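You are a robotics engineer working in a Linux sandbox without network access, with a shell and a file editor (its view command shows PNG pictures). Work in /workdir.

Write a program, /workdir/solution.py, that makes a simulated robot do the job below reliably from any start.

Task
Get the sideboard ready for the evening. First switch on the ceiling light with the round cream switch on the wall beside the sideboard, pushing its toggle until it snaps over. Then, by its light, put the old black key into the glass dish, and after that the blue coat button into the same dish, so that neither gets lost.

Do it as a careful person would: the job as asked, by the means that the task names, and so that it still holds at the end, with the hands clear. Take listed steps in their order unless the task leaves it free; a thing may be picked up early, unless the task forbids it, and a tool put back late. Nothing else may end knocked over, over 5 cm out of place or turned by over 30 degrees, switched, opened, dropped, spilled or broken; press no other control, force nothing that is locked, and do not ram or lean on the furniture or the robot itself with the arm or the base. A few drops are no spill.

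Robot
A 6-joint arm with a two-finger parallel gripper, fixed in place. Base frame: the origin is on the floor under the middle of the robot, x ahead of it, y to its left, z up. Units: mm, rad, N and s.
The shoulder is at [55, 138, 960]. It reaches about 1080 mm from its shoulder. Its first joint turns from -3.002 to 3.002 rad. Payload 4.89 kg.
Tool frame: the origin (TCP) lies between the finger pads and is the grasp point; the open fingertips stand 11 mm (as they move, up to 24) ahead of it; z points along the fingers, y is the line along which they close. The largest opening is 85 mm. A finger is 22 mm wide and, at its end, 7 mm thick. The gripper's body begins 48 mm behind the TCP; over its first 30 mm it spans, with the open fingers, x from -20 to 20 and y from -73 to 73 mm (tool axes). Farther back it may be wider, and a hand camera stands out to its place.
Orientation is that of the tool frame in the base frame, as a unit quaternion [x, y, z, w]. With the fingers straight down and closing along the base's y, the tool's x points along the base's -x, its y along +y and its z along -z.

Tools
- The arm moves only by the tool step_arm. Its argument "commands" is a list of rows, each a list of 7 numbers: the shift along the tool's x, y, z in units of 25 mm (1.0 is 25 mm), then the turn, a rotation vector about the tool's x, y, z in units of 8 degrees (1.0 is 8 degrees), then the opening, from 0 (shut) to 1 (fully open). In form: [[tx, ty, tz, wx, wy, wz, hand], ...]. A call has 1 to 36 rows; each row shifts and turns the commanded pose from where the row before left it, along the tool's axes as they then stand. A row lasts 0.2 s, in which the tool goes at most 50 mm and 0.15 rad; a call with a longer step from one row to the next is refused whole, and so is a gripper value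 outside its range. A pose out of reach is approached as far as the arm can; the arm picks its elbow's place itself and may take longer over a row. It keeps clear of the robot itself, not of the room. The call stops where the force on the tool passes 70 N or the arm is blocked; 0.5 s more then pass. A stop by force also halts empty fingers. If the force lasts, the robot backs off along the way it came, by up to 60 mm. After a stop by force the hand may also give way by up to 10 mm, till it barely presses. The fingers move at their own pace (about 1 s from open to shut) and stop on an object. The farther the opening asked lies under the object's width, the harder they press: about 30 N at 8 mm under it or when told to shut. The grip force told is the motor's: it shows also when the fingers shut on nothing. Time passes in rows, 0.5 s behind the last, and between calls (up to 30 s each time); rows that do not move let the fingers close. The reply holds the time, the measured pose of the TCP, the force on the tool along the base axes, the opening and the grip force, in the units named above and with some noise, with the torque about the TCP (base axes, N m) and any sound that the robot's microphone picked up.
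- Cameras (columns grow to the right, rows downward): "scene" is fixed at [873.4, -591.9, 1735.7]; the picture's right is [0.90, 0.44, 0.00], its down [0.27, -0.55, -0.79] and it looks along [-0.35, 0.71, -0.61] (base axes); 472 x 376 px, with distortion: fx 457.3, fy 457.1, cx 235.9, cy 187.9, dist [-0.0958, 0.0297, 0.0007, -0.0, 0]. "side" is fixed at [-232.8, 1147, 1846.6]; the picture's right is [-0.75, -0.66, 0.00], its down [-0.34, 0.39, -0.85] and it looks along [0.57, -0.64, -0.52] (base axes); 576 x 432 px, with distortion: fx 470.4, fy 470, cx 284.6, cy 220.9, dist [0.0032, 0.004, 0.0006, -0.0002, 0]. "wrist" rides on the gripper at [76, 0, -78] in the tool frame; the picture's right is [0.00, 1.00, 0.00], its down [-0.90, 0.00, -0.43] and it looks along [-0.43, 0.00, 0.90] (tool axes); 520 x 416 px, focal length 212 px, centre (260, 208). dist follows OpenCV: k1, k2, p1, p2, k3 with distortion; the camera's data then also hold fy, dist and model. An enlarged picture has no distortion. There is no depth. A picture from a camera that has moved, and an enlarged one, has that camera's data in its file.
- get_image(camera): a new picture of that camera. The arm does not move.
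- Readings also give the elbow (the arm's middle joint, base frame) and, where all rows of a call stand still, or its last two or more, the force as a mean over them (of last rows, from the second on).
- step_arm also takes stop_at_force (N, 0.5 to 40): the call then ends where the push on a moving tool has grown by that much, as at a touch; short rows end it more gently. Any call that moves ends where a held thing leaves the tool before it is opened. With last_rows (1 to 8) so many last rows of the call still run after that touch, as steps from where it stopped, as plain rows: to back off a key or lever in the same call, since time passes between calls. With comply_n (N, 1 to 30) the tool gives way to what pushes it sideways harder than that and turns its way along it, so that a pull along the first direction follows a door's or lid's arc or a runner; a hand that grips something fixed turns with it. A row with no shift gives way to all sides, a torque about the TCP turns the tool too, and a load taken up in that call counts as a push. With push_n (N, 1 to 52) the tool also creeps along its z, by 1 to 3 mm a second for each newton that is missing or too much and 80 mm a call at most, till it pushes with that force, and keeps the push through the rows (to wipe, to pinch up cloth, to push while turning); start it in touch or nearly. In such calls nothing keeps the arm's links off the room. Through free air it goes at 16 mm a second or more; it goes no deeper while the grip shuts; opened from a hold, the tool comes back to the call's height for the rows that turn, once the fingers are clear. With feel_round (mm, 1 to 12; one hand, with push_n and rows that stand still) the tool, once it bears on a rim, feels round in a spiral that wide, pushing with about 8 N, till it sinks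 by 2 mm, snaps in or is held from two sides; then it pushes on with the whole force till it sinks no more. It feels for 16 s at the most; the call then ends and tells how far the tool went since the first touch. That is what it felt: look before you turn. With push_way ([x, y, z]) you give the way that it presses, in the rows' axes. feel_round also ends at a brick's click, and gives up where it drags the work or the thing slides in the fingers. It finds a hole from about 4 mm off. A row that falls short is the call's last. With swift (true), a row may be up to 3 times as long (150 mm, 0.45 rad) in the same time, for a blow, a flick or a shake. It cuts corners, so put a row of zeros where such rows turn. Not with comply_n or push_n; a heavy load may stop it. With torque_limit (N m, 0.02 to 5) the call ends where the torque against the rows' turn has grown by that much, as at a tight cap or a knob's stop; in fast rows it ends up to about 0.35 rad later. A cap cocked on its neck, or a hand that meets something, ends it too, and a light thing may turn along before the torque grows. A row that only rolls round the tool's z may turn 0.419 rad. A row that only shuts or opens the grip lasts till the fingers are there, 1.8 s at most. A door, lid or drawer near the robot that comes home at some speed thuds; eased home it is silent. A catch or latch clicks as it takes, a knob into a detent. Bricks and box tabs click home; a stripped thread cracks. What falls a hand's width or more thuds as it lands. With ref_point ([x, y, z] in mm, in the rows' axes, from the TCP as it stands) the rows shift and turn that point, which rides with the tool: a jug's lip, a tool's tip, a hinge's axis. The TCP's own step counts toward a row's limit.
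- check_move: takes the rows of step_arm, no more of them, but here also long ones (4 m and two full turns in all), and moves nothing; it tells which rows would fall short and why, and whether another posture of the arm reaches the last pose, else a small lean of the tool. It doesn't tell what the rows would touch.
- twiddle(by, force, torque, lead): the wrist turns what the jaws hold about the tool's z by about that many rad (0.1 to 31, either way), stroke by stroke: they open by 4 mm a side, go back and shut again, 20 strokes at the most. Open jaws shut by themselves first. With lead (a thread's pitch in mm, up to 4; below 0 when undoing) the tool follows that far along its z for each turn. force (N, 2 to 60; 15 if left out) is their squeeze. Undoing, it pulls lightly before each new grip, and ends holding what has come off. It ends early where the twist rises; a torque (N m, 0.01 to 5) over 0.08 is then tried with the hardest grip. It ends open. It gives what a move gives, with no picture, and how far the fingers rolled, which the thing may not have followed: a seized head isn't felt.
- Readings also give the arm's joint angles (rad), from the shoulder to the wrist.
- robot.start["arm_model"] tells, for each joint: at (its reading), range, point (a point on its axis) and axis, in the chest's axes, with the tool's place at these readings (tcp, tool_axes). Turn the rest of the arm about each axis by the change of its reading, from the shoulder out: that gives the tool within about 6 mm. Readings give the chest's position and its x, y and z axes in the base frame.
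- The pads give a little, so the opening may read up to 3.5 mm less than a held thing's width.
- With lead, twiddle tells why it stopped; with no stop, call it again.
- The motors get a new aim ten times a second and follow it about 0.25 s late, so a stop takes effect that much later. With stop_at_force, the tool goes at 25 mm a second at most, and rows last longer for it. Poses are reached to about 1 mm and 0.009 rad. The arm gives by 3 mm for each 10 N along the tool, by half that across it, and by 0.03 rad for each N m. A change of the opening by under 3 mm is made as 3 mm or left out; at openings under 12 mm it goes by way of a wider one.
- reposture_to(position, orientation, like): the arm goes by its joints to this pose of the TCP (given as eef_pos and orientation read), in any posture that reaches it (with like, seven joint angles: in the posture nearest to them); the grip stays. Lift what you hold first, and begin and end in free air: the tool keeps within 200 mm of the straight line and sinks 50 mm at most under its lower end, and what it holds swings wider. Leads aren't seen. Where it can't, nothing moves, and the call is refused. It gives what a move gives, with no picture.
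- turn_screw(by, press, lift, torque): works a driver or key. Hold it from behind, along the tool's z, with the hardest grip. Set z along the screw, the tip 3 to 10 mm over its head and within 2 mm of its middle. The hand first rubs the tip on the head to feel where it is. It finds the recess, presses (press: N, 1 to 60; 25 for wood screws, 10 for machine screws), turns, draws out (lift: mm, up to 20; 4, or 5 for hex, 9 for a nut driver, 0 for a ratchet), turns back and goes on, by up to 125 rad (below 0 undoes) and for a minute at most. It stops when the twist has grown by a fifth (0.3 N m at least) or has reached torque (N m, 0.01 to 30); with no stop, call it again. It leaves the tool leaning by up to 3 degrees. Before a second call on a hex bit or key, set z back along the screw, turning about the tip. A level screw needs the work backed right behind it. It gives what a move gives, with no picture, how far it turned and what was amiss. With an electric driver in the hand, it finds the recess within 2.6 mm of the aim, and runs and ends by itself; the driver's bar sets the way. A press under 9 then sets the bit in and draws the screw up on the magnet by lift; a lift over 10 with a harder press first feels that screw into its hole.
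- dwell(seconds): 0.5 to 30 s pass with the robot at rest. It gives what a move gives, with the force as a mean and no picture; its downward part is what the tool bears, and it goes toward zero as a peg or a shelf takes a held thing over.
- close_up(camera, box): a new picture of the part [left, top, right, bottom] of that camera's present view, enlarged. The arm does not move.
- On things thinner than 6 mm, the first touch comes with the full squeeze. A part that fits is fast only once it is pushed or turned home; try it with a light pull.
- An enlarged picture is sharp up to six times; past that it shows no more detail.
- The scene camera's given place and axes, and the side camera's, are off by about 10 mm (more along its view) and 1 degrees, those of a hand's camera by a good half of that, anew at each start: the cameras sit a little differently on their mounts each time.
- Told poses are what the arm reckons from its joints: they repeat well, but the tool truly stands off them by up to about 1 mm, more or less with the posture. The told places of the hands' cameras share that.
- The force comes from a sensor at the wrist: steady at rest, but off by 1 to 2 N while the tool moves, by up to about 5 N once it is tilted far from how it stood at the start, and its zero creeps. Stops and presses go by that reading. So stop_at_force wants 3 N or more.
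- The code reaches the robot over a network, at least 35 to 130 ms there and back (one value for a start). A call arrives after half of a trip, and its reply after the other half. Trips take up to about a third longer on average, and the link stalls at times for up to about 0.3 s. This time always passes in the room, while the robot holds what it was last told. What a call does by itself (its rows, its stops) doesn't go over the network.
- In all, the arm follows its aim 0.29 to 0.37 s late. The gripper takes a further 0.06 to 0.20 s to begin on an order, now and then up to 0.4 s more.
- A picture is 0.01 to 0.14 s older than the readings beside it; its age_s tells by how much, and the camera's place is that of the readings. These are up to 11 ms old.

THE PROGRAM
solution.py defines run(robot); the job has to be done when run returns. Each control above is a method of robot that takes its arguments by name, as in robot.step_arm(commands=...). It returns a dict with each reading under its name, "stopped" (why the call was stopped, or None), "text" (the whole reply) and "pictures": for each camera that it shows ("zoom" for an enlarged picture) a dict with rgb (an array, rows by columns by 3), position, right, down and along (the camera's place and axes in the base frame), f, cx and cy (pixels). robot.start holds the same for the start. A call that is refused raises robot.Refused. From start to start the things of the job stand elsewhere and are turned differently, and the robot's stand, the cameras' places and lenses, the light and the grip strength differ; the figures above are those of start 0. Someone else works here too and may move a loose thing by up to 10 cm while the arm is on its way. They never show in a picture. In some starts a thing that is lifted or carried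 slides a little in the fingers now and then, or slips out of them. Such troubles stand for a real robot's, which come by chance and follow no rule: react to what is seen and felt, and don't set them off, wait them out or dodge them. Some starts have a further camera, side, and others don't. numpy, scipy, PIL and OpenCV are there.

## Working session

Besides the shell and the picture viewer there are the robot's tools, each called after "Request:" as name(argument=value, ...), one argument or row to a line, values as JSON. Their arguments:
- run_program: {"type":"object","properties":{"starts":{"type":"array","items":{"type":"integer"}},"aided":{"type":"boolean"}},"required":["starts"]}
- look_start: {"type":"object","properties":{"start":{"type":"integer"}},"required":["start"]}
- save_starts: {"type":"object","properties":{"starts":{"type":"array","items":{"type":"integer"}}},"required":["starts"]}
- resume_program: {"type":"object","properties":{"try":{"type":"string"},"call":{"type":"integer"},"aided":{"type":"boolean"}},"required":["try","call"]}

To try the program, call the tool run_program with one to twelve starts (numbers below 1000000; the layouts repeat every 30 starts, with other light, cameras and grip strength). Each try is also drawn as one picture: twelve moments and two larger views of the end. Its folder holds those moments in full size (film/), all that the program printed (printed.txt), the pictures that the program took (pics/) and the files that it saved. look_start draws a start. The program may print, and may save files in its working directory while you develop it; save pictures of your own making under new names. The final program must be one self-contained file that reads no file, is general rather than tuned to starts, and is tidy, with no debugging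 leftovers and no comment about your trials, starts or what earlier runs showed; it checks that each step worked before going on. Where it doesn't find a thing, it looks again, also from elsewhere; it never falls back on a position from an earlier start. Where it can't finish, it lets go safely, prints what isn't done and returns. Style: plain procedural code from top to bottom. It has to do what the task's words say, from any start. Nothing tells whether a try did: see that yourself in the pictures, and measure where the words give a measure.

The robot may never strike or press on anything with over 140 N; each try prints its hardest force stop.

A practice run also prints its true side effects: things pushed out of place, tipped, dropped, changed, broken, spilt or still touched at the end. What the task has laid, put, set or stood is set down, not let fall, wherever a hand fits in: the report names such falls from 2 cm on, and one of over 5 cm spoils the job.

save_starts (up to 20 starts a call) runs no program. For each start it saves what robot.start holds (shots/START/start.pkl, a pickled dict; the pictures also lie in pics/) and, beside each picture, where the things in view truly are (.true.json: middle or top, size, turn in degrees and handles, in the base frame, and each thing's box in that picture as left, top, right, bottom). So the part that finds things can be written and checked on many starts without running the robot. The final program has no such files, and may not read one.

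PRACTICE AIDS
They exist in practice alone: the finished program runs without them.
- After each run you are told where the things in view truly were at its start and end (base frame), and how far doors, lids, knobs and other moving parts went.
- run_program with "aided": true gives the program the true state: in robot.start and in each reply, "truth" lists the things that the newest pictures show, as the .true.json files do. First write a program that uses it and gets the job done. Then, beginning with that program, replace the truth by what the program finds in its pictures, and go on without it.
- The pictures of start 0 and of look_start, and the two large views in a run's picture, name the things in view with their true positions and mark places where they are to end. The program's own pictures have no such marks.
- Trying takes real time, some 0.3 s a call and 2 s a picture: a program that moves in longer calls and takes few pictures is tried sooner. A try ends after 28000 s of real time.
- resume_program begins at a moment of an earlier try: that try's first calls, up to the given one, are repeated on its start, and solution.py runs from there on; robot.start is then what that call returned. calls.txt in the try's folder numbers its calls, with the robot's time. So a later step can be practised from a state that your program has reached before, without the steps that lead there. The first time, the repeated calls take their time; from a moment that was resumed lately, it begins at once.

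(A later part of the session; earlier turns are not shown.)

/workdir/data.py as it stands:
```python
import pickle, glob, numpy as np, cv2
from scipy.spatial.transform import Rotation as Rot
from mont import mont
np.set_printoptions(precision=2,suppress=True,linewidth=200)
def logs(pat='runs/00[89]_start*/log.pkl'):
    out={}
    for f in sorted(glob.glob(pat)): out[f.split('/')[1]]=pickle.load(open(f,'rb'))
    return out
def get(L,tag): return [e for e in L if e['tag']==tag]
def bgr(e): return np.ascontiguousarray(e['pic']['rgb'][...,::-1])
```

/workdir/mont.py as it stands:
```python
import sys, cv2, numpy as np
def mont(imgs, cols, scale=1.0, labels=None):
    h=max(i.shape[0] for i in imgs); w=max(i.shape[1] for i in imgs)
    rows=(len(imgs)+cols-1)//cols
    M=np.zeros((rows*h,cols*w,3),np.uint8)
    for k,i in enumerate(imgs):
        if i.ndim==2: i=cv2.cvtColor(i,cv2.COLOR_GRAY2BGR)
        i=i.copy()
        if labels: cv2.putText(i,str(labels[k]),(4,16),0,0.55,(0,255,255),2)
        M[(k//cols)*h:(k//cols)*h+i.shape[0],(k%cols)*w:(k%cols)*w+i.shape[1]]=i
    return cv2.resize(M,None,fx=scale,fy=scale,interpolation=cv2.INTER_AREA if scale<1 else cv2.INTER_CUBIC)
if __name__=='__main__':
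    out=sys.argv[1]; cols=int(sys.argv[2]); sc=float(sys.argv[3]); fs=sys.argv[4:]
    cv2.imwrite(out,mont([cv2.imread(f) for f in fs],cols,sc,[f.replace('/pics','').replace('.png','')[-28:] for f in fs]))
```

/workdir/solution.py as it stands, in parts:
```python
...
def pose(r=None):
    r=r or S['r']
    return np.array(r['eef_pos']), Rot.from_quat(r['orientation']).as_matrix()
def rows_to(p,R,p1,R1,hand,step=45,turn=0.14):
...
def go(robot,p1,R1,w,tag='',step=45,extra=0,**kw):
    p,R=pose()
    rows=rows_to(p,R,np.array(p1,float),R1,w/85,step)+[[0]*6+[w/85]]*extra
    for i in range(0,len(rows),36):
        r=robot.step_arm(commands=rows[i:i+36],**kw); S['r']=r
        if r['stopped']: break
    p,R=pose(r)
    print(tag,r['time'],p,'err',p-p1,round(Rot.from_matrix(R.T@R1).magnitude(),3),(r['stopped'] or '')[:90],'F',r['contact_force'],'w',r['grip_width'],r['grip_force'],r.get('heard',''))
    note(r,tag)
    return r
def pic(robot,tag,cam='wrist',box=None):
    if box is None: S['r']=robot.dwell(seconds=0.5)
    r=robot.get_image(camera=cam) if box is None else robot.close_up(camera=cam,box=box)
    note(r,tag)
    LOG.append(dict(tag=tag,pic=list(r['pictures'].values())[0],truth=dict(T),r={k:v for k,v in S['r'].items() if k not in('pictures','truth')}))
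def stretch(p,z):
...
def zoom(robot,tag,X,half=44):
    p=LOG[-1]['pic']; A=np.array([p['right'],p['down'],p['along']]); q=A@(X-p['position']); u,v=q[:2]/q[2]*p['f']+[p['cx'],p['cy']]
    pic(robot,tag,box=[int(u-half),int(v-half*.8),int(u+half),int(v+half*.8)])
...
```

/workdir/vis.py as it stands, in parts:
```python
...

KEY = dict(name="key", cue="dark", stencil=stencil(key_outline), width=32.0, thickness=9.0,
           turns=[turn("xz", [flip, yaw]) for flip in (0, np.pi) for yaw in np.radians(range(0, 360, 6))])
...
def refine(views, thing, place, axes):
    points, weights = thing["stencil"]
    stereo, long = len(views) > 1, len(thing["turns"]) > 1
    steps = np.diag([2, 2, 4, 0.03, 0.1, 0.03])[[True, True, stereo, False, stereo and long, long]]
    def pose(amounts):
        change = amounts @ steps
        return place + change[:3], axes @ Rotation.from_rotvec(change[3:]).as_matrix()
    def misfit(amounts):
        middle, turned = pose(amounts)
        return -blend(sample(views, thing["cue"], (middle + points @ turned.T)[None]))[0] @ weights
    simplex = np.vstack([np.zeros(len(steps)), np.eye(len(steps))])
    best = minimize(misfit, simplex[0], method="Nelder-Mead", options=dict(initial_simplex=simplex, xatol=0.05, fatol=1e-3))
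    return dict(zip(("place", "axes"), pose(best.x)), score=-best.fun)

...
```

```bash
cd /workdir && cat > core.py <<'E'
"""Switch on the ceiling light, then lay the key and the coat button in the glass dish.

Everything is found with the wrist camera. Lengths are in mm and angles in rad. The dict `job`
holds the robot, its last reply and what has been measured so far.
"""
import itertools

import cv2
import numpy as np
from scipy.optimize import least_squares, minimize
from scipy.spatial.transform import Rotation

UP = np.array([0.0, 0.0, 1.0])
OPEN = 85.0
SHOULDER = np.array([60.0, 0.0, 960.0])  # where the arm's first two axes cross
ARM_SPAN = 808.0                         # from there to the wrist, with the elbow nearly straight
DISH_RADIUS, DISH_HEIGHT = 65.0, 41.0
TALL = 160.0                             # height allowed for anything that is not seen to be lower
CELL = 4.0                               # pitch of the map of obstacles
GOOD_MATCH = 0.42


# ---------------------------------------------------------------- geometry

def facing(yaw, lean=0.0):
    """Tool attitude: fingers down, then swung by `lean` towards the direction `yaw`."""
    return Rotation.from_euler("yz", [np.pi - lean, yaw]).as_matrix()


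def bearing(place):
    return np.arctan2(place[1] - SHOULDER[1], place[0] - SHOULDER[0])


def wrapped(angle, half=np.pi):
    return (angle + half) % (2 * half) - half


def stretch(place, attitude):
    """Distance from the shoulder to the wrist that a tool pose (or a stack of them) calls for."""
    along = attitude[..., 2]
    wrist = place - 242 * along - SHOULDER
    swing = np.arctan2(wrist[..., 1], wrist[..., 0]) - np.arcsin(134 / np.hypot(wrist[..., 0], wrist[..., 1]))
    side = np.stack([-np.sin(swing), np.cos(swing), 0 * swing], -1)
    link = np.cross(along, side)
    return np.linalg.norm(wrist - 134 * side - 100 * link / np.linalg.norm(link, axis=-1, keepdims=True), axis=-1)


def within_reach(place, attitude):
    """The attitude, leaned outward just enough for the arm to reach the place."""
    hinge = np.array([np.sin(bearing(place)), -np.cos(bearing(place)), 0.0])
    for lean in np.radians(range(50)):
        leaned = Rotation.from_rotvec(hinge * lean).as_matrix() @ attitude
        if stretch(place, leaned) < ARM_SPAN:
            break
    return leaned


def fingertip(opening):
    """How far the fingertips stand ahead of the TCP."""
    return np.sqrt(57 ** 2 - (opening / 2 - 6) ** 2) - 32.7


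def hand_parts(opening):
    """Corners, in the tool frame, of convex pieces that cover fingers, links and palm."""
    def section(half, inner, outer, z):
        return [(x, y, z) for x in (-half, half) for y in (inner, outer)]
    tip, gap = fingertip(opening), opening / 2
    finger = np.array(section(11, gap, gap + 7, tip) + section(13, gap, gap + 18, tip - 38))
    links = np.array(section(18, gap + 2, gap + 24, tip - 40) + section(20, 5, max(62, gap + 31), -52)
                     + section(20, 0, 68, -70))
    palm = np.array(section(32, -35, 35, -62) + section(32, -35, 35, -70))
    return [finger, finger * [1, -1, 1], links, links * [1, -1, 1], palm]


def hand_points(opening):
    """Points of the hand, its body and its camera that could meet something first."""
    body = [(x, y, -68) for x in (-45, 60, 105) for y in (-35, 0, 35)]
    return np.vstack(hand_parts(opening) + [body])


def plane(centre, half, height, pitch):
    """A level grid of points."""
    x, y = np.meshgrid(*(np.arange(c - h, c + h, pitch) for c, h in zip(centre, half)), indexing="ij")
    return np.dstack([x, y, np.full_like(x, height)])


# ---------------------------------------------------------------- what the things look like

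def stencil(covers):
    """Points and weights that measure the contrast between the inside of an outline and its fringe."""
    grid = plane((0.5, 0.5), (80, 80), 0.0, 1.0)
    body = covers(grid[..., 0], grid[..., 1])
    inside = body & (cv2.distanceTransform(body.astype(np.uint8), cv2.DIST_L2, 5) < 12)
    fringe = ~body & (cv2.distanceTransform((~body).astype(np.uint8), cv2.DIST_L2, 5) < 7)
    weights = inside / inside.sum() - fringe / fringe.sum()
    return grid[inside | fringe], weights[inside | fringe]


def key_outline(x, y):
    bow = abs(np.hypot(x + 36, y) - 13.2) < 3
    shank = (abs(y) < 3.4) & (x > -22) & (x < 54)
    bit = (abs(x - 42.5) < 9) & (abs(y - 8) < 7.5)
    return bow | shank | bit


KEY = dict(name="key", cue="dark", stencil=stencil(key_outline), width=32.0, thickness=9.0,
           turns=Rotation.from_euler("xz", list(itertools.product((0, 180), range(0, 360, 6))), True).as_matrix())
BUTTON = dict(name="button", cue="navy", stencil=stencil(lambda x, y: np.hypot(x, y) < 14), width=28.0,
              thickness=5.0, turns=[np.eye(3)])
DISH = dict(name="dish", cue="pale", stencil=stencil(lambda x, y: np.hypot(x, y) < DISH_RADIUS), turns=[np.eye(3)])


# ---------------------------------------------------------------- moving

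def tool_pose(job):
    reply = job["reply"]
    return np.array(reply["eef_pos"], float), Rotation.from_quat(reply["orientation"]).as_matrix()


def between(start, goal, count):
    """count + 1 evenly spaced poses from one (place, attitude) to another."""
    spin = Rotation.from_matrix(start[1].T @ goal[1]).as_rotvec()
    return [(start[0] + (goal[0] - start[0]) * share, start[1] @ Rotation.from_rotvec(spin * share).as_matrix())
            for share in np.linspace(0, 1, count + 1)]


def move(job, place, attitude, stride=40.0, **options):
    """Move the tool straight to a pose. Returns why the robot stopped on the way, or None."""
    start = tool_pose(job)
    spin = Rotation.from_matrix(start[1].T @ attitude).as_rotvec()
    count = 1 + int(max(np.linalg.norm(place - start[0]) / stride, np.linalg.norm(spin) / 0.14))
    rows = [np.r_[axes.T @ (place - start[0]) / count / 25, np.degrees(spin) / count / 8,
                  job["opening"] / OPEN].tolist() for _, axes in between(start, (place, attitude), count)[:-1]]
    for first in range(0, count, 36):
        job["reply"] = job["robot"].step_arm(commands=rows[first:first + 36], **options)
        if job["reply"]["stopped"]:
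            break
    return job["reply"]["stopped"]


def go(job, place, attitude, **options):
    """Move through free air, and insist on arriving."""
    stopped = move(job, place, attitude, **options)
    if stopped or np.linalg.norm(tool_pose(job)[0] - place) > 8:
        raise RuntimeError(stopped or "the arm did not get to where it was sent")


def feel(job, shift, force):
    """Shift the tool slowly until it touches something."""
    place, attitude = tool_pose(job)
    move(job, place + shift, attitude, stride=3.0, stop_at_force=force)


def set_opening(job, opening):
    if opening != job["opening"]:
        job["opening"] = opening
        job["reply"] = job["robot"].step_arm(commands=[[0, 0, 0, 0, 0, 0, opening / OPEN]] * 3)


def holds(job, thing):
    return abs(job["reply"]["grip_width"] - thing["width"]) < 5 and job["reply"]["grip_force"] > 5


def aloft(job, place):
    """A place over the given one that is clear of tall things below and of the wall shelf above."""
    return np.array([min(place[0], job["switch"][0] - 255), place[1], job["top"] + TALL + 25])


def rise(job):
    """Draw the hand straight up, then out from under the shelf to the height for travelling."""
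    place, attitude = tool_pose(job)
    if job["top"] is not None and place[2] < aloft(job, place)[2] - 10:
        for stop in (np.array([*place[:2], max(place[2], job["top"] + 105)]), aloft(job, place)):
            move(job, stop, within_reach(stop, attitude), stride=25.0)


# ---------------------------------------------------------------- pictures

def remount(view, mount):
    """The view with its camera shifted and turned, in its own axes, by the six numbers of `mount`."""
    return dict(view, origin=view["origin"] + view["axes"] @ mount[:3],
                axes=view["axes"] @ Rotation.from_rotvec(mount[3:]).as_matrix())


def as_view(picture, mount):
    axes = np.column_stack([picture["right"], picture["down"], picture["along"]])
    view = dict(rgb=np.asarray(picture["rgb"], np.float32), origin=np.array(picture["position"], float),
                axes=Rotation.from_matrix(axes).as_matrix(), f=picture["f"],
                centre=np.array([picture["cx"], picture["cy"]]) - 0.5)
    return remount(view, mount)


def project(view, points):
    local = (points - view["origin"]) @ view["axes"]
    return view["f"] * local[..., :2] / np.maximum(local[..., 2:], 1.0) + view["centre"]


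def disc(radius):
    return cv2.getStructuringElement(cv2.MORPH_ELLIPSE, (2 * radius + 1, 2 * radius + 1))


def with_cues(view, place, attitude, opening):
    """Add maps from 0 to 1: pale (not wood), dark and navy (dark and blue). The hand is NaN in them."""
    hand = np.zeros(view["rgb"].shape[:2], np.uint8)
    for part in hand_parts(opening):
        pixels = project(view, place + part @ attitude.T).round().astype(np.int32)
        cv2.fillConvexPoly(hand, cv2.convexHull(pixels), 1)
    hand = cv2.dilate(hand, disc(3)) > 0
    red, green, blue = cv2.split(cv2.GaussianBlur(view["rgb"], (0, 0), 0.7) + 4)
    redness = np.log(red / green) - 0.5 * np.log(green / blue)  # little changed by a warm or cold cast
    wood = max(np.percentile(redness[~hand], 85), 0.1)
    pale = np.clip((0.72 - redness / wood) / 0.35, 0, 1)
    warmth = np.maximum(red - 0.6 * blue, 1)                    # stays low in bluish highlights
    around = cv2.morphologyEx(warmth, cv2.MORPH_CLOSE, np.ones((51, 51), np.uint8))
    dark = np.clip((0.6 - warmth / around) / 0.35, 0, 1)
    navy = dark * np.clip((np.log(blue / red) + 0.15) / 0.2, 0, 1)
    cues = dict(pale=pale, dark=dark, navy=navy)
    return dict(view, **{name: np.where(hand, np.nan, cue).astype(np.float32) for name, cue in cues.items()})


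def look(job):
    """Let the arm settle and take a picture."""
    job["reply"] = job["robot"].dwell(seconds=0.5)
    view = as_view(job["robot"].get_image(camera="wrist")["pictures"]["wrist"], job["mount"])
    return with_cues(view, *tool_pose(job), job["reply"]["grip_width"])


def enlarge(job, pixel, half):
    """An enlarged picture of the present view, `half` pixels to each side of a pixel."""
    reach = np.array([half, 0.8 * half])
    middle = np.clip(pixel, reach, [520, 416] - reach)
    box = [int(edge) for edge in (*(middle - reach), *(middle + reach))]
    return as_view(job["robot"].close_up(camera="wrist", box=box)["pictures"]["zoom"], job["mount"])


# ---------------------------------------------------------------- the light switch

def brass_spots(view):
    """Pixels of the likeliest small brass spots on a plain, light ground, the best first."""
    ground = cv2.medianBlur(view["rgb"].astype(np.uint8), 31).astype(np.float32)
    relief = np.log((view["rgb"] + 8) / (ground + 8))
    brass = cv2.GaussianBlur(np.minimum(-relief[..., 2], 2 * (relief[..., 0] - relief[..., 2])), (0, 0), 1.3)
    clutter = cv2.medianBlur(np.clip(255 * abs(relief[..., 1]), 0, 255).astype(np.uint8), 31) / 255
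    score = (brass - clutter) * ground[..., 2] * np.isfinite(view["dark"])
    rows, columns = np.nonzero(score == cv2.dilate(score, disc(15)))
    return np.column_stack([columns, rows])[np.argsort(-score[rows, columns])[:3]]


def toggle_in(view):
    """The toggle's ball in an enlarged picture, as the widest circle in a compact brass patch; or None."""
    relief = np.log(cv2.GaussianBlur(view["rgb"], (0, 0), 1) + 8)
    relief -= np.median(relief, (0, 1))
    yellow = relief[..., 0] - relief[..., 2]
    patches = ((relief[..., 2] < -0.6) | (yellow > 0.25)).astype(np.uint8)
    outlines = cv2.findContours(patches, cv2.RETR_EXTERNAL, cv2.CHAIN_APPROX_NONE)[0]
    for outline in sorted(outlines, key=cv2.contourArea, reverse=True)[:8]:
        patch = cv2.drawContours(np.zeros_like(patches), [outline], 0, 1, -1)
        depth = cv2.distanceTransform(patch, cv2.DIST_L2, cv2.DIST_MASK_PRECISE)
        inside = patch > 0
        compact = depth.max() > 6 and inside.sum() < 8 * depth.max() ** 2
        if compact and np.median(yellow[inside]) > 0.3 and np.median(relief[inside, 2]) < -0.5:
            pixel = np.argwhere(depth > 0.9 * depth.max()).mean(0)[::-1]
            stem = np.argwhere(inside).mean(0)[::-1] - pixel
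            return dict(view=view, pixel=pixel, radius=depth.max(), stem=view["axes"][:, :2] @ stem)
    return None


def sight_toggle(job, place):
    """Look at the wall from a place. Returns the sighting of the toggle, or None."""
    go(job, np.array(place, float), facing(0, np.radians(65)))
    set_opening(job, OPEN)
    for pixel in brass_spots(look(job)):
        sighting = toggle_in(enlarge(job, pixel, 44))
        if sighting:
            return sighting
    return None


def ball_errors(sightings, ball, mount):
    """By how many milliradians each sighting misses the ball."""
    return np.ravel([1000 * (project(remount(s["view"], mount), ball) - s["pixel"]) / s["view"]["f"]
                     for s in sightings])


def triangulate(sightings):
    """Where the ball is, or None if the sightings do not agree on a ball of a toggle's size."""
    view = sightings[-1]["view"]
    fit = least_squares(lambda ball: ball_errors(sightings, ball, np.zeros(6)),
                        view["origin"] + 300 * view["axes"][:, 2])
    radius = sightings[-1]["radius"] / view["f"] * np.linalg.norm(fit.x - view["origin"])
    return fit.x if abs(fit.fun).max() < 25 and 3 < radius < 8 else None


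def fingertip_edges(view):
    """Innermost column and topmost row of the left and the right fingertip, seen against the wall."""
    grey = cv2.GaussianBlur(view["rgb"].mean(2), (0, 0), 1)
    _, labels, stats, _ = cv2.connectedComponentsWithStats((grey < 0.5 * np.median(grey)).astype(np.uint8))
    edges = []
    for border, innermost, inward in ((labels[:, :30], np.max, 0.5), (labels[:, -30:], np.min, -0.5)):
        if not border.any():
            raise RuntimeError("the fingertips do not show against the wall")
        rows, columns = np.nonzero(labels == np.bincount(border[border > 0]).argmax())
        column = innermost(columns)
        edges.append((column + inward, rows[abs(columns - column) < 35].min() - 0.5))
    return np.array(edges)


def calibrate(job, sightings, ball):
    """Fit how the camera sits on its mount to the fingertips and the ball. Returns the ball's place."""
    view = enlarge(job, (260, 280), 120)
    edges = fingertip_edges(view)
    place, attitude = tool_pose(job)
    corners = place + np.array([(-11, -42.5, 11), (-11, 42.5, 11), (11, -46, 11), (11, 46, 11)]) @ attitude.T

    def errors(guess):
        pixels = project(remount(view, guess[:6]), corners)
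        tips = np.r_[pixels[:2, 0] - edges[:, 0], pixels[2:, 1] - edges[:, 1]] * 700 / view["f"]
        return np.r_[ball_errors(sightings, guess[6:], guess[:6]), tips, guess[:3] / 10, guess[3:6] / 0.012]

    fit = least_squares(errors, np.r_[np.zeros(6), ball], x_scale="jac")
    if abs(fit.fun).max() > 6:
        raise RuntimeError("the camera's pictures do not agree with each other")
    job["mount"] = fit.x[:6]
    return fit.x[6:]


def find_switch(job, height):
    """Find the toggle from afar, then from near. Returns its ball and the last, nearest sighting."""
    sightings, ball = [], None
    for across in (-100, -230, 30, -360):
        sighting = sight_toggle(job, (470, across, height))
        if sighting:
            sightings = sightings[-1:] + [sighting]
            ball = triangulate(sightings) if len(sightings) > 1 else None
        if ball is not None:
            break
    for offset in ((-120, -50, 20), (-110, 50, 20), (-70, 15, 10)):
        sighting = None if ball is None else sight_toggle(job, ball + offset)
        if sighting is None:
            raise RuntimeError("the light switch was not found")
        sightings.append(sighting)
        ball = triangulate(sightings)
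    return calibrate(job, sightings, ball), sighting


def switch_on(job):
    """Push the toggle over with the shut fingertips and see that it has stayed there."""
    for height in (1310, 1380, 1230):
        try:
            ball, sighting = find_switch(job, height)
            break
        except RuntimeError as error:
            print(f"Looking again: {error}.")
    else:
        raise RuntimeError("the light switch could not be located")
    job["switch"] = ball
    way = np.sign(sighting["stem"][2]) * UP  # from the ball towards its pivot
    lookout, pointing = tool_pose(job)[0], facing(0, np.radians(75))
    for overlap in (7, 10, 13):
        set_opening(job, 0.0)
        start = ball + [overlap, 0, 0] - 33 * way - fingertip(0) * pointing[:, 2]
        go(job, start - [35, 0, 0], pointing)
        feel(job, [35, 0, 0], 5)
        feel(job, 40 * way, 5)
        go(job, tool_pose(job)[0] - [35, 0, 0] - 8 * way, pointing)
        sighting = sight_toggle(job, lookout)
        if sighting:
            view = sighting["view"]
            before, after = (np.linalg.norm(project(view, ball + travel * way) - sighting["pixel"])
                             for travel in (0, 18))
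            if after < before:
                go(job, ball - [320, 0, 0], facing(0, np.radians(65)))
                return
    raise RuntimeError("the toggle did not snap over")


# ---------------------------------------------------------------- finding things on the sideboard

def sample(views, cue, points):
    """A cue at a grid of points, one layer per view; NaN where that view does not show the point."""
    return np.array([cv2.remap(view[cue], project(view, points).astype(np.float32), None, cv2.INTER_LINEAR,
                               borderValue=np.nan) for view in views])


def blend(layers):
    """Halfway between the mean and the least of the layers, so that what all views agree on stands out."""
    mean = np.nansum(layers, 0) / np.maximum(np.isfinite(layers).sum(0), 1)
    return ((mean + np.fmin(mean, np.fmin.reduce(layers))) / 2).astype(np.float32)


def refine(views, thing, place, axes):
    """Fit a thing's outline to the views. Its height and tilt are fitted only with several views."""
    points, weights = thing["stencil"]
    stereo, oblong = len(views) > 1, len(thing["turns"]) > 1
    steps = np.diag([2, 2, 4, 0, 0.1, 0.03])[[True, True, stereo, False, stereo and oblong, oblong]]

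    def pose(amounts):
        change = amounts @ steps
        return place + change[:3], axes @ Rotation.from_rotvec(change[3:]).as_matrix()

    def misfit(amounts):
        middle, turned = pose(amounts)
        return -blend(sample(views, thing["cue"], (middle + points @ turned.T)[None]))[0] @ weights

    simplex = np.vstack([np.zeros(len(steps)), np.eye(len(steps))])
    best = minimize(misfit, simplex[0], method="Nelder-Mead",
                    options=dict(initial_simplex=simplex, xatol=0.05, fatol=0.001))
    middle, turned = pose(best.x)
    return dict(place=middle, axes=turned, score=-best.fun)


def find(views, thing, centre, half, heights):
    """Search a rectangle at several heights for a thing. Returns its place and axes, or None."""
    points, weights = thing["stencil"]
    size = 2 * np.ceil(np.linalg.norm(points, axis=1).max() / 2) + 1
    bins = np.arange(-size, size + 1, 2)
    kernels = [np.histogram2d(*(points @ axes.T)[:, :2].T, bins, weights=weights)[0] for axes in thing["turns"]]
    starts = []
    for height in heights:
        grid = plane(centre, half, height, 2.0)
        picture = blend(sample(views, thing["cue"], grid))
        scores = np.array([cv2.filter2D(picture, -1, kernel, borderType=cv2.BORDER_CONSTANT) for kernel in kernels])
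        which, row, column = np.unravel_index(scores.argmax(), scores.shape)
        starts.append((scores.max(), grid[row, column], thing["turns"][which]))
    starts.sort(key=lambda start: -start[0])
    best = max((refine(views, thing, place, axes) for _, place, axes in starts[:4]), key=lambda fit: fit["score"])
    return best if best["score"] > GOOD_MATCH else None


def find_loose(job, views, thing, centre, half):
    """Find the key or the button, which may lie on the top, on another thing or in the dish."""
    lowest = job["top"] + thing["thickness"] / 2
    found = find(views, thing, centre, half, lowest + np.arange(0, DISH_HEIGHT + 5, 7))
    if found:
        found["place"][2] = max(found["place"][2], lowest)
    return found


def map_obstacles(job, views):
    """Map the heights of what else stands on the top, with a sloping margin round each thing."""
    grid = plane(*job["region"], job["top"], CELL)
    layers = sample(views, "pale", grid)
    wood = cv2.morphologyEx((np.fmax.reduce(layers) < 0.5).astype(np.uint8), cv2.MORPH_OPEN, disc(1))
    outline = max(cv2.findContours(wood, cv2.RETR_EXTERNAL, cv2.CHAIN_APPROX_NONE)[0], key=cv2.contourArea)
    board = cv2.fillConvexPoly(np.zeros_like(wood), cv2.boxPoints(cv2.minAreaRect(outline)).astype(np.int32), 1)
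    covered = cv2.erode(board, disc(3)) & (np.fmin.reduce(layers) > 0.5)
    covered[np.linalg.norm((grid - job["dish"])[..., :2], axis=2) < DISH_RADIUS + 3] = 0
    count, labels = cv2.connectedComponents(cv2.morphologyEx(cv2.morphologyEx(covered, cv2.MORPH_OPEN, disc(4)),
                                                             cv2.MORPH_CLOSE, disc(4)))
    job["obstacles"] = np.zeros(wood.shape)
    for label in range(1, count):
        footprint = labels == label
        for height in np.arange(8, TALL + 1, 4):  # up to where some view sees wood through the footprint
            if np.mean(np.fmin.reduce(sample(views, "pale", grid[footprint][None] + height * UP)) < 0.5) > 0.2:
                break
        distance = CELL * cv2.distanceTransform((~footprint).astype(np.uint8), cv2.DIST_L2, 5)
        job["obstacles"] = np.maximum(job["obstacles"], height - 8 * np.maximum(distance - CELL, 0))


def ground(job, points):
    """The height of whatever lies under each point: the top, an obstacle or the dish."""
    centre, half = job["region"]
    cells = np.clip(np.rint((points[..., :2] - centre + half) / CELL), 0, np.array(job["obstacles"].shape) - 1)
    radius = np.linalg.norm((points - job["dish"])[..., :2], axis=-1)
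    dish = np.interp(radius, DISH_RADIUS + np.array([-25, -12, -4, 4, 9]), [5, 16, DISH_HEIGHT, DISH_HEIGHT, 0])
    return job["top"] + np.maximum(job["obstacles"][cells[..., 0].astype(int), cells[..., 1].astype(int)], dish)


def survey(job, round_number):
    """Look over the whole sideboard, each round from other places; find the dish and map the rest."""
    rise(job)
    back, aside = ((0, 0), (60, 70), (25, -70))[round_number % 3]
    stops = [np.array([job["switch"][0] - 325 - back, job["switch"][1] + along + aside, 1130])
             for along in (310, 480, 650, 820)]
    views = []
    for stop in stops if tool_pose(job)[0][1] < np.mean(stops, 0)[1] else stops[::-1]:
        go(job, stop, within_reach(stop, facing(bearing(stop) / 3, np.radians(10))))
        views.append(look(job))
    job["region"] = job["switch"][:2] + [-230, 620], np.array([300, 520])
    dish = find(views, DISH, *job["region"], np.arange(700.0, 1000.0, 10))
    if dish is None:
        raise RuntimeError("the dish was not found")
    job["dish"], job["top"] = dish["place"], dish["place"][2] - DISH_HEIGHT
    map_obstacles(job, views)
    job["survey"] = views


def inspect(job, thing, place, round_number):
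    """Look at a place from two sides. Returns the thing if it is there, and keeps the dish up to date."""
    rise(job)
    yaw = bearing(place) + (0, -0.5, 0.5)[round_number % 3]
    views = []
    for side in (-55, 55):
        stop = aloft(job, place + facing(yaw) @ [0, side, 0])
        go(job, stop, within_reach(stop, facing(yaw)))
        views.append(look(job))
    if np.linalg.norm((place - job["dish"])[:2]) < DISH_RADIUS:
        dish = refine(views, DISH, job["dish"], np.eye(3))
        if dish["score"] < GOOD_MATCH:
            return None
        job["dish"] = dish["place"]
    found = find_loose(job, views, thing, place[:2], (100, 100))
    return found if found and np.linalg.norm((found["place"] - place)[:2]) < 50 else None


def in_dish(job, found):
    offset = found["place"] - job["dish"]
    return np.linalg.norm(offset[:2]) < DISH_RADIUS - 22 and offset[2] < -6


# ---------------------------------------------------------------- picking up and laying down

def plan_grip(job, thing, found, opening):
    """The pose for gripping, as upright and as central as the reach and the things around allow."""
    middle, length = found["place"], found["axes"][:, 0]
    if thing is KEY:
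        yaws, shifts = np.arctan2(length[1], length[0]) + np.array([0, np.pi]), (0, -9, 9, -18, 18)
    else:
        yaws, shifts = bearing(middle) + np.radians(range(-120, 121, 15)), (0,)
    cross, along = (grid.ravel() for grid in np.meshgrid(np.arange(-12, 13), np.arange(-30, 31, 2)))
    leans = Rotation.from_rotvec(np.radians(np.column_stack([cross, along, 0 * cross]))).as_matrix()
    options = []
    for yaw, shift in itertools.product(yaws, shifts):
        swivel = np.degrees(wrapped(yaw - bearing(middle)))
        if abs(swivel) > 140:  # past the last joint's range
            continue
        attitudes = facing(yaw) @ leans
        points = np.einsum("nij,kj->nki", attitudes, hand_points(opening))
        places = middle + shift * length - fingertip(opening) * attitudes[..., 2]
        places[:, 2] = (middle + shift * length)[2] - thing["thickness"] / 2 - points[..., 2].min(1)
        points += places[:, None]
        clash = np.maximum(ground(job, points) - points[..., 2] - 2, 0).max(1)
        costs = (along ** 2 + 8 * cross ** 2 + 0.3 * shift ** 2 + 0.005 * swivel ** 2 + 60 * clash
                 + 500 * np.maximum(stretch(places, attitudes) - ARM_SPAN, 0))
        best = costs.argmin()
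        options.append((costs[best], places[best], attitudes[best]))
    return min(options, key=lambda option: option[0])[1:]


def pick_up(job, thing, found):
    """Grip the thing. Returns its place and axes in the tool frame."""
    opening = thing["width"] + 16
    place, attitude = plan_grip(job, thing, found, opening)
    set_opening(job, opening)
    for stop in (aloft(job, place), np.array([*place[:2], job["top"] + 110]), place + 40 * UP):
        go(job, stop, within_reach(stop, attitude), **({} if stop[2] > job["top"] + TALL else dict(stop_at_force=5)))
    seen = refine([look(job)], thing, found["place"], found["axes"])
    if seen["score"] < GOOD_MATCH or np.linalg.norm(seen["place"] - found["place"]) > 6:
        raise RuntimeError(f"the {thing['name']} is no longer where it was")
    place, attitude = plan_grip(job, thing, seen, opening)
    go(job, place + 20 * UP, attitude, stride=10.0, stop_at_force=5)
    feel(job, -26 * UP, 4)
    if tool_pose(job)[0][2] > place[2] + thing["thickness"] + 3:
        raise RuntimeError(f"the hand met something before it got to the {thing['name']}")
    place, attitude = tool_pose(job)
    set_opening(job, 0.0)
    if not holds(job, thing):
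        set_opening(job, opening)
        raise RuntimeError(f"the fingers did not close on the {thing['name']}")
    offset, length = attitude.T @ (seen["place"] - place), attitude.T @ seen["axes"][:, 0]
    tilt = np.arctan(-length[2] / length[0]) if thing is KEY else 0.0
    return offset * [1, 0, 1], Rotation.from_euler("y", tilt).as_matrix()  # the jaws centre and align it


def plan_laying(job, thing, grip):
    """The tool pose that holds the thing level over its spot in the dish, at the height of the rim."""
    spot, held_yaw = job["dish"].copy(), np.arctan2(*-tool_pose(job)[1][1::-1, 0])
    swivel = wrapped(held_yaw - bearing(tool_pose(job)[0]))
    yaw = bearing(spot) + swivel / 2
    if thing is BUTTON:  # beside the key, on the roomier side, with the jaws along it
        length = job["key"]["axes"][:, 0]
        yaw += wrapped(np.arctan2(length[1], length[0]) + np.pi / 2 - yaw, np.pi / 2)
        away = -facing(yaw)[:, 0]
        key_offset = (job["key"]["place"] - spot) @ away
        side = 1 if key_offset < 2 else -1
        spot += away * side * max(side * key_offset + (KEY["width"] + BUTTON["width"]) / 2 + 3, 10)
    attitude = facing(yaw) @ grip[1].T
    return spot - attitude @ grip[0], attitude


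def carry(job, thing, grip, place, attitude):
    """Take the thing, as low as is safe, to just over a pose."""
    outline = grip[0] + (thing["stencil"][0][::25] + thing["thickness"] / 2 * UP) @ grip[1].T
    points = np.vstack([hand_points(thing["width"]), outline])
    start, lifted = tool_pose(job)
    lifted = within_reach(start + 55 * UP, lifted)
    height = 0.0
    for stop, axes in between((start * [1, 1, 0], lifted), (place * [1, 1, 0], attitude), 30):
        swept = stop + points @ axes.T
        height = max(height, (np.maximum(ground(job, swept), job["dish"][2]) - swept[:, 2]).max() + 9)
    start[2] = max(start[2], height)
    go(job, start, within_reach(start, lifted), stride=15.0)
    go(job, np.array([*place[:2], height]), attitude, stride=25.0)


def lay_down(job, thing, grip):
    """Carry the thing over the dish, lower it until it touches and let go. Returns where that was."""
    for round_number in range(4):
        place, attitude = plan_laying(job, thing, grip)
        carry(job, thing, grip, place, attitude)
        dish = find([look(job)], DISH, job["dish"][:2], (180, 180), [job["dish"][2]])
        if not holds(job, thing):
            raise RuntimeError(f"the {thing['name']} slipped out of the fingers")
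        before = job["dish"]
        if dish and np.linalg.norm(dish["place"] - before) < 8:
            feel(job, (place[2] - DISH_HEIGHT - tool_pose(job)[0][2]) * UP, 3)
            here, attitude = tool_pose(job)
            if here[2] < place[2] or not holds(job, thing):
                set_opening(job, thing["width"] + 10)
                return here + attitude @ grip[0]
        if dish:
            job["dish"] = dish["place"]
        else:
            survey(job, round_number)
        if "key" in job:
            job["key"]["place"] = job["key"]["place"] + job["dish"] - before
    raise RuntimeError(f"the {thing['name']} could not be lowered into the dish")


def let_go(job, thing):
    """Set down the thing if it is still held, and take the hand clear."""
    job["reply"] = job["robot"].dwell(seconds=0.5)
    if job["top"] is not None and holds(job, thing):
        feel(job, (job["top"] - tool_pose(job)[0][2]) * UP, 3)
        set_opening(job, thing["width"] + 10)
    rise(job)
    set_opening(job, OPEN)


def put_in_dish(job, thing):
    """Find the thing and move it until it is seen to lie in the dish."""
    for round_number in range(8):
        try:
            if round_number or "survey" not in job:
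                survey(job, round_number)
            found = find_loose(job, job["survey"], thing, *job["region"])
            found = found and inspect(job, thing, found["place"], round_number)
            if not found:
                raise RuntimeError(f"the {thing['name']} was not found")
            if not in_dish(job, found):
                spot = lay_down(job, thing, pick_up(job, thing, found))
                let_go(job, thing)
                found = inspect(job, thing, spot, round_number)
            if found and in_dish(job, found):
                job[thing["name"]] = found
                return
            print(f"Trying again: the {thing['name']} is not seen in the dish.")
        except RuntimeError as error:
            print(f"Trying again: {error}.")
            let_go(job, thing)
    raise RuntimeError(f"the {thing['name']} could not be put into the dish")


def run(robot):
    job = dict(robot=robot, reply=robot.start, opening=OPEN, mount=np.zeros(6), top=None)
    to_do = ["switch on the light", "put the key into the dish", "put the button into the dish"]
    thing = KEY
    try:
        switch_on(job)
        to_do.pop(0)
        for thing in (KEY, BUTTON):
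            put_in_dish(job, thing)
            to_do.pop(0)
        print("Done: the light is on, and the key and the button lie in the dish.")
    except (RuntimeError, robot.Refused) as error:
        let_go(job, thing)
        print(f"Not done: {'; '.join(to_do)} ({error}).")
E
cat > harness.txt <<'E'


# ======== practice harness (not part of the final program)
import pickle as _pk, sys as _sys, traceback as _tb
np.set_printoptions(precision=1, suppress=True, linewidth=200)
_LOG=[]; _T={}; _F=[None]
def _p(*a): print(*a,file=_F[0],flush=True)
class _R:
    def __init__(s,r): s.r=r; s.start=r.start; s.Refused=r.Refused; s.last=r.start; s.n=0; s.note(r.start)
    def note(s,x):
        for t in x.get('truth',[]): _T[t['name']]=t
    def __getattr__(s,n):
        def f(**k):
            x=getattr(s.r,n)(**k); s.note(x); s.n+=1
            who=[fr.name for fr in _tb.extract_stack()[:-1] if fr.name not in('run','_run','<module>','move','go','w','look')][-2:]
            if n in('get_image','close_up'):
                _LOG.append(dict(tag=' '.join(who),pic=list(x['pictures'].values())[0],truth=dict(_T),n=s.n,mount=_JOB[0]['mount'] if _JOB else None,r={k:v for k,v in s.last.items() if k not in('pictures','truth')}))
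            else:
                s.last=x
                if n!='dwell': _p(' ',s.n,'/'.join(who),x['time'],np.array(x['eef_pos']),'w',x['grip_width'],x['grip_force'],'F',x['contact_force'],(x['stopped'] or '')[11:50],x.get('heard',''))
            return x
        return f
_JOB=[]
def _wrap(name,show):
    g=globals()[name]
    def w(*a,**k):
        if a and isinstance(a[0],dict) and 'robot' in a[0] and not _JOB: _JOB.append(a[0])
        r=g(*a,**k); show(a,r); return r
    globals()[name]=w
_N=dict(key='old key',button='coat button',dish='glass dish')
def _fit(a,r):
    th=a[1]; t=_T.get(_N[th['name']])
    if r is None: _p('FIND',th['name'],len(a[0]),'none',t and t['centre']); return
    ax=r['axes'][:,0]
    _p('FIND',th['name'],len(a[0]),round(r['score'],2),r['place'],'yaw',round(np.degrees(np.arctan2(ax[1],ax[0]))),'tilt',round(np.degrees(np.arcsin(ax[2]))),*(('ERR',r['place']-t['centre']-[0,0,21 if th is DISH else .5],t['yaw'],t['tilt']) if t else ()))
_wrap('find',_fit)
_wrap('refine',lambda a,r:_fit(a,r) if _tb.extract_stack()[-3].name in('pick_up','inspect') else None)
_wrap('sight_toggle',lambda a,r:_p('SIGHT',r and (r['pixel'],round(float(r['radius']),1),r['stem'])))
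_wrap('calibrate',lambda a,r:_p('CAL',a[0]['mount'][:3],np.degrees(a[0]['mount'][3:]),r,_T.get('kitchen light switch',{}).get('pivot')))
_wrap('plan_grip',lambda a,r:_p('GRIP',r[0],'z',np.degrees(np.arcsin(r[1][2,:2])),'swivel',round(np.degrees(wrapped(np.arctan2(-r[1][1,0],-r[1][0,0])-bearing(r[0]))))))
_wrap('pick_up',lambda a,r:_p('INHAND',r[0],np.degrees(np.arcsin(r[1][0,2]))))
_wrap('map_obstacles',lambda a,r:(_p('MAP top',round(a[0]['top'],1),[(h,int((a[0]['obstacles']==h).sum())) for h in np.unique(a[0]['obstacles']).tolist() if h>0 and (a[0]['obstacles']==h).sum()>150]),_LOG[-1].update(obstacles=a[0]['obstacles'].astype(np.float32))))
_run=run
def run(robot):
    _F[0]=open('log.txt','w'); out=_sys.stdout
    class Tee:
        def write(s,t): _F[0].write(t); out.write(t[:90])
        def flush(s): pass
    _sys.stdout=Tee()
    try: _run(_R(robot))
    finally: _sys.stdout=out; _pk.dump(_LOG,open('log.pkl','wb'))
E
cat core.py harness.txt > solution.py; cat > t12.py <<'E'
from data import *
from core import *
print(np.allclose(facing(0.3,0.2),Rot.from_euler('z',.3).as_matrix()@Rot.from_euler('y',-.2).as_matrix()@np.diag([-1.,1,-1])))
D=logs('runs/0[01][189]_start*/log.pkl')
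def V(e,m=np.zeros(6)): return with_cues(as_view(e['pic'],m),np.array(e['r']['eef_pos']),Rot.from_quat(e['r']['orientation']).as_matrix(),e['r']['grip_width'])
for k,L in D.items():
    if not isinstance(L,list) or 'tag' not in L[0] or 'kitchen light switch' not in L[0]['truth']: continue
    piv=np.array(L[0]['truth']['kitchen light switch']['pivot']); out=[]
    for e in L:
        if e['tag'] in('wall','sw1','sw2','sw3','w0','w1','w2','w3','w4','w5'):
            v=V(e); u=project(v,piv+[-19,0,9]); d=np.linalg.norm(brass_spots(v)-u,axis=1); out.append(int(d.argmin()) if d.min()<32 else 'X')
        if e['tag'] in ('sw2z','w0z','w1z','w2z','w3z','w4z','w5z'):
            t=toggle_in(as_view(e['pic'],np.zeros(6))); out.append(t and (round(float(t['radius'])),round(float(t['stem'][2]),1)))
    print(k,out)
E
python3 t12.py
```

```text
True
008_start0 ['X', 1, 0, 0]
008_start26 [2, 0, 0, 0]
009_start1 ['X', 2, 0, (10, -5.8), 0]
009_start11 ['X', 0, 0, (15, -6.6), 0]
009_start14 ['X', 1, 0, (15, -5.5), 0]
009_start16 [2, 0, 0, (15, -5.5), 0]
009_start18 ['X', 2, 0, (11, -6.0), 0]
009_start22 [2, 0, 0, (14, -5.0), 1]
009_start28 ['X', 0, 0, (11, -5.3), 0]
009_start3 [2, 0, 0, (15, -5.3), 0]
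009_start4 [2, 0, 0, (14, -6.0), 0]
009_start5 [0, 0, 1, (14, -5.0), 0]
009_start7 ['X', 1, 0, (10, -5.5), 1]
009_start8 ['X', 0, 0, (14, -5.9), 0]
011_start10 ['X', (13, -4.4), 'X', (12, -2.2), 0, (29, -11.7), 0, (29, -11.9), 0, (35, -16.6), 0, (35, 9.2)]
011_start12 [1, (14, -4.9), 2, (12, -2.6), 0, (28, -12.5), 1, (29, -12.6), 0, (34, -17.1), 0, (34, 8.3)]
011_start13 [2, (13, -4.7), 'X', (12, -2.5), 0, (29, -12.7), 0, (30, -13.7), 0, (36, -18.4), 0, (36, 7.5)]
011_start15 [2, (14, -4.9), 'X', (12, -2.7), 0, (29, -13.4), 1, (30, -14.1), 0, (36, -19.9), 0, (36, 6.7)]
011_start17 ['X', (13, -4.0), 'X', (12, -2.2), 0, (30, -11.8), 0, (30, -12.3), 0, (37, -16.6), 0, (37, 12.9)]
011_start19 ['X', (14, -4.9), 'X', (12, -3.0), 0, (29, -12.4), 0, (30, -13.3), 0, (36, -18.1), 0, (37, 8.7)]
011_start2 [2, (14, -4.3), 'X', (11, -2.9), 0, (29, -12.6), 0, (29, -13.3), 0, (35, -17.6), 0, (35, 7.4)]
011_start20 ['X', (14, -4.8), 'X', (11, -2.2), 0, (30, -12.8), 0, (30, -13.0), 0, (37, -18.0), 0, (38, 8.7)]
011_start6 [2, (14, -4.3), 2, (12, -2.3), 0, (30, -12.0), 1, (30, -12.5), 0, (36, -16.9), 0, (37, 9.6)]
011_start9 [0, (16, -4.6), 0, (14, -2.4), 0, (29, -11.9), 0, (30, -12.3), 0, (36, -16.9), 0, (36, 8.9)]
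```

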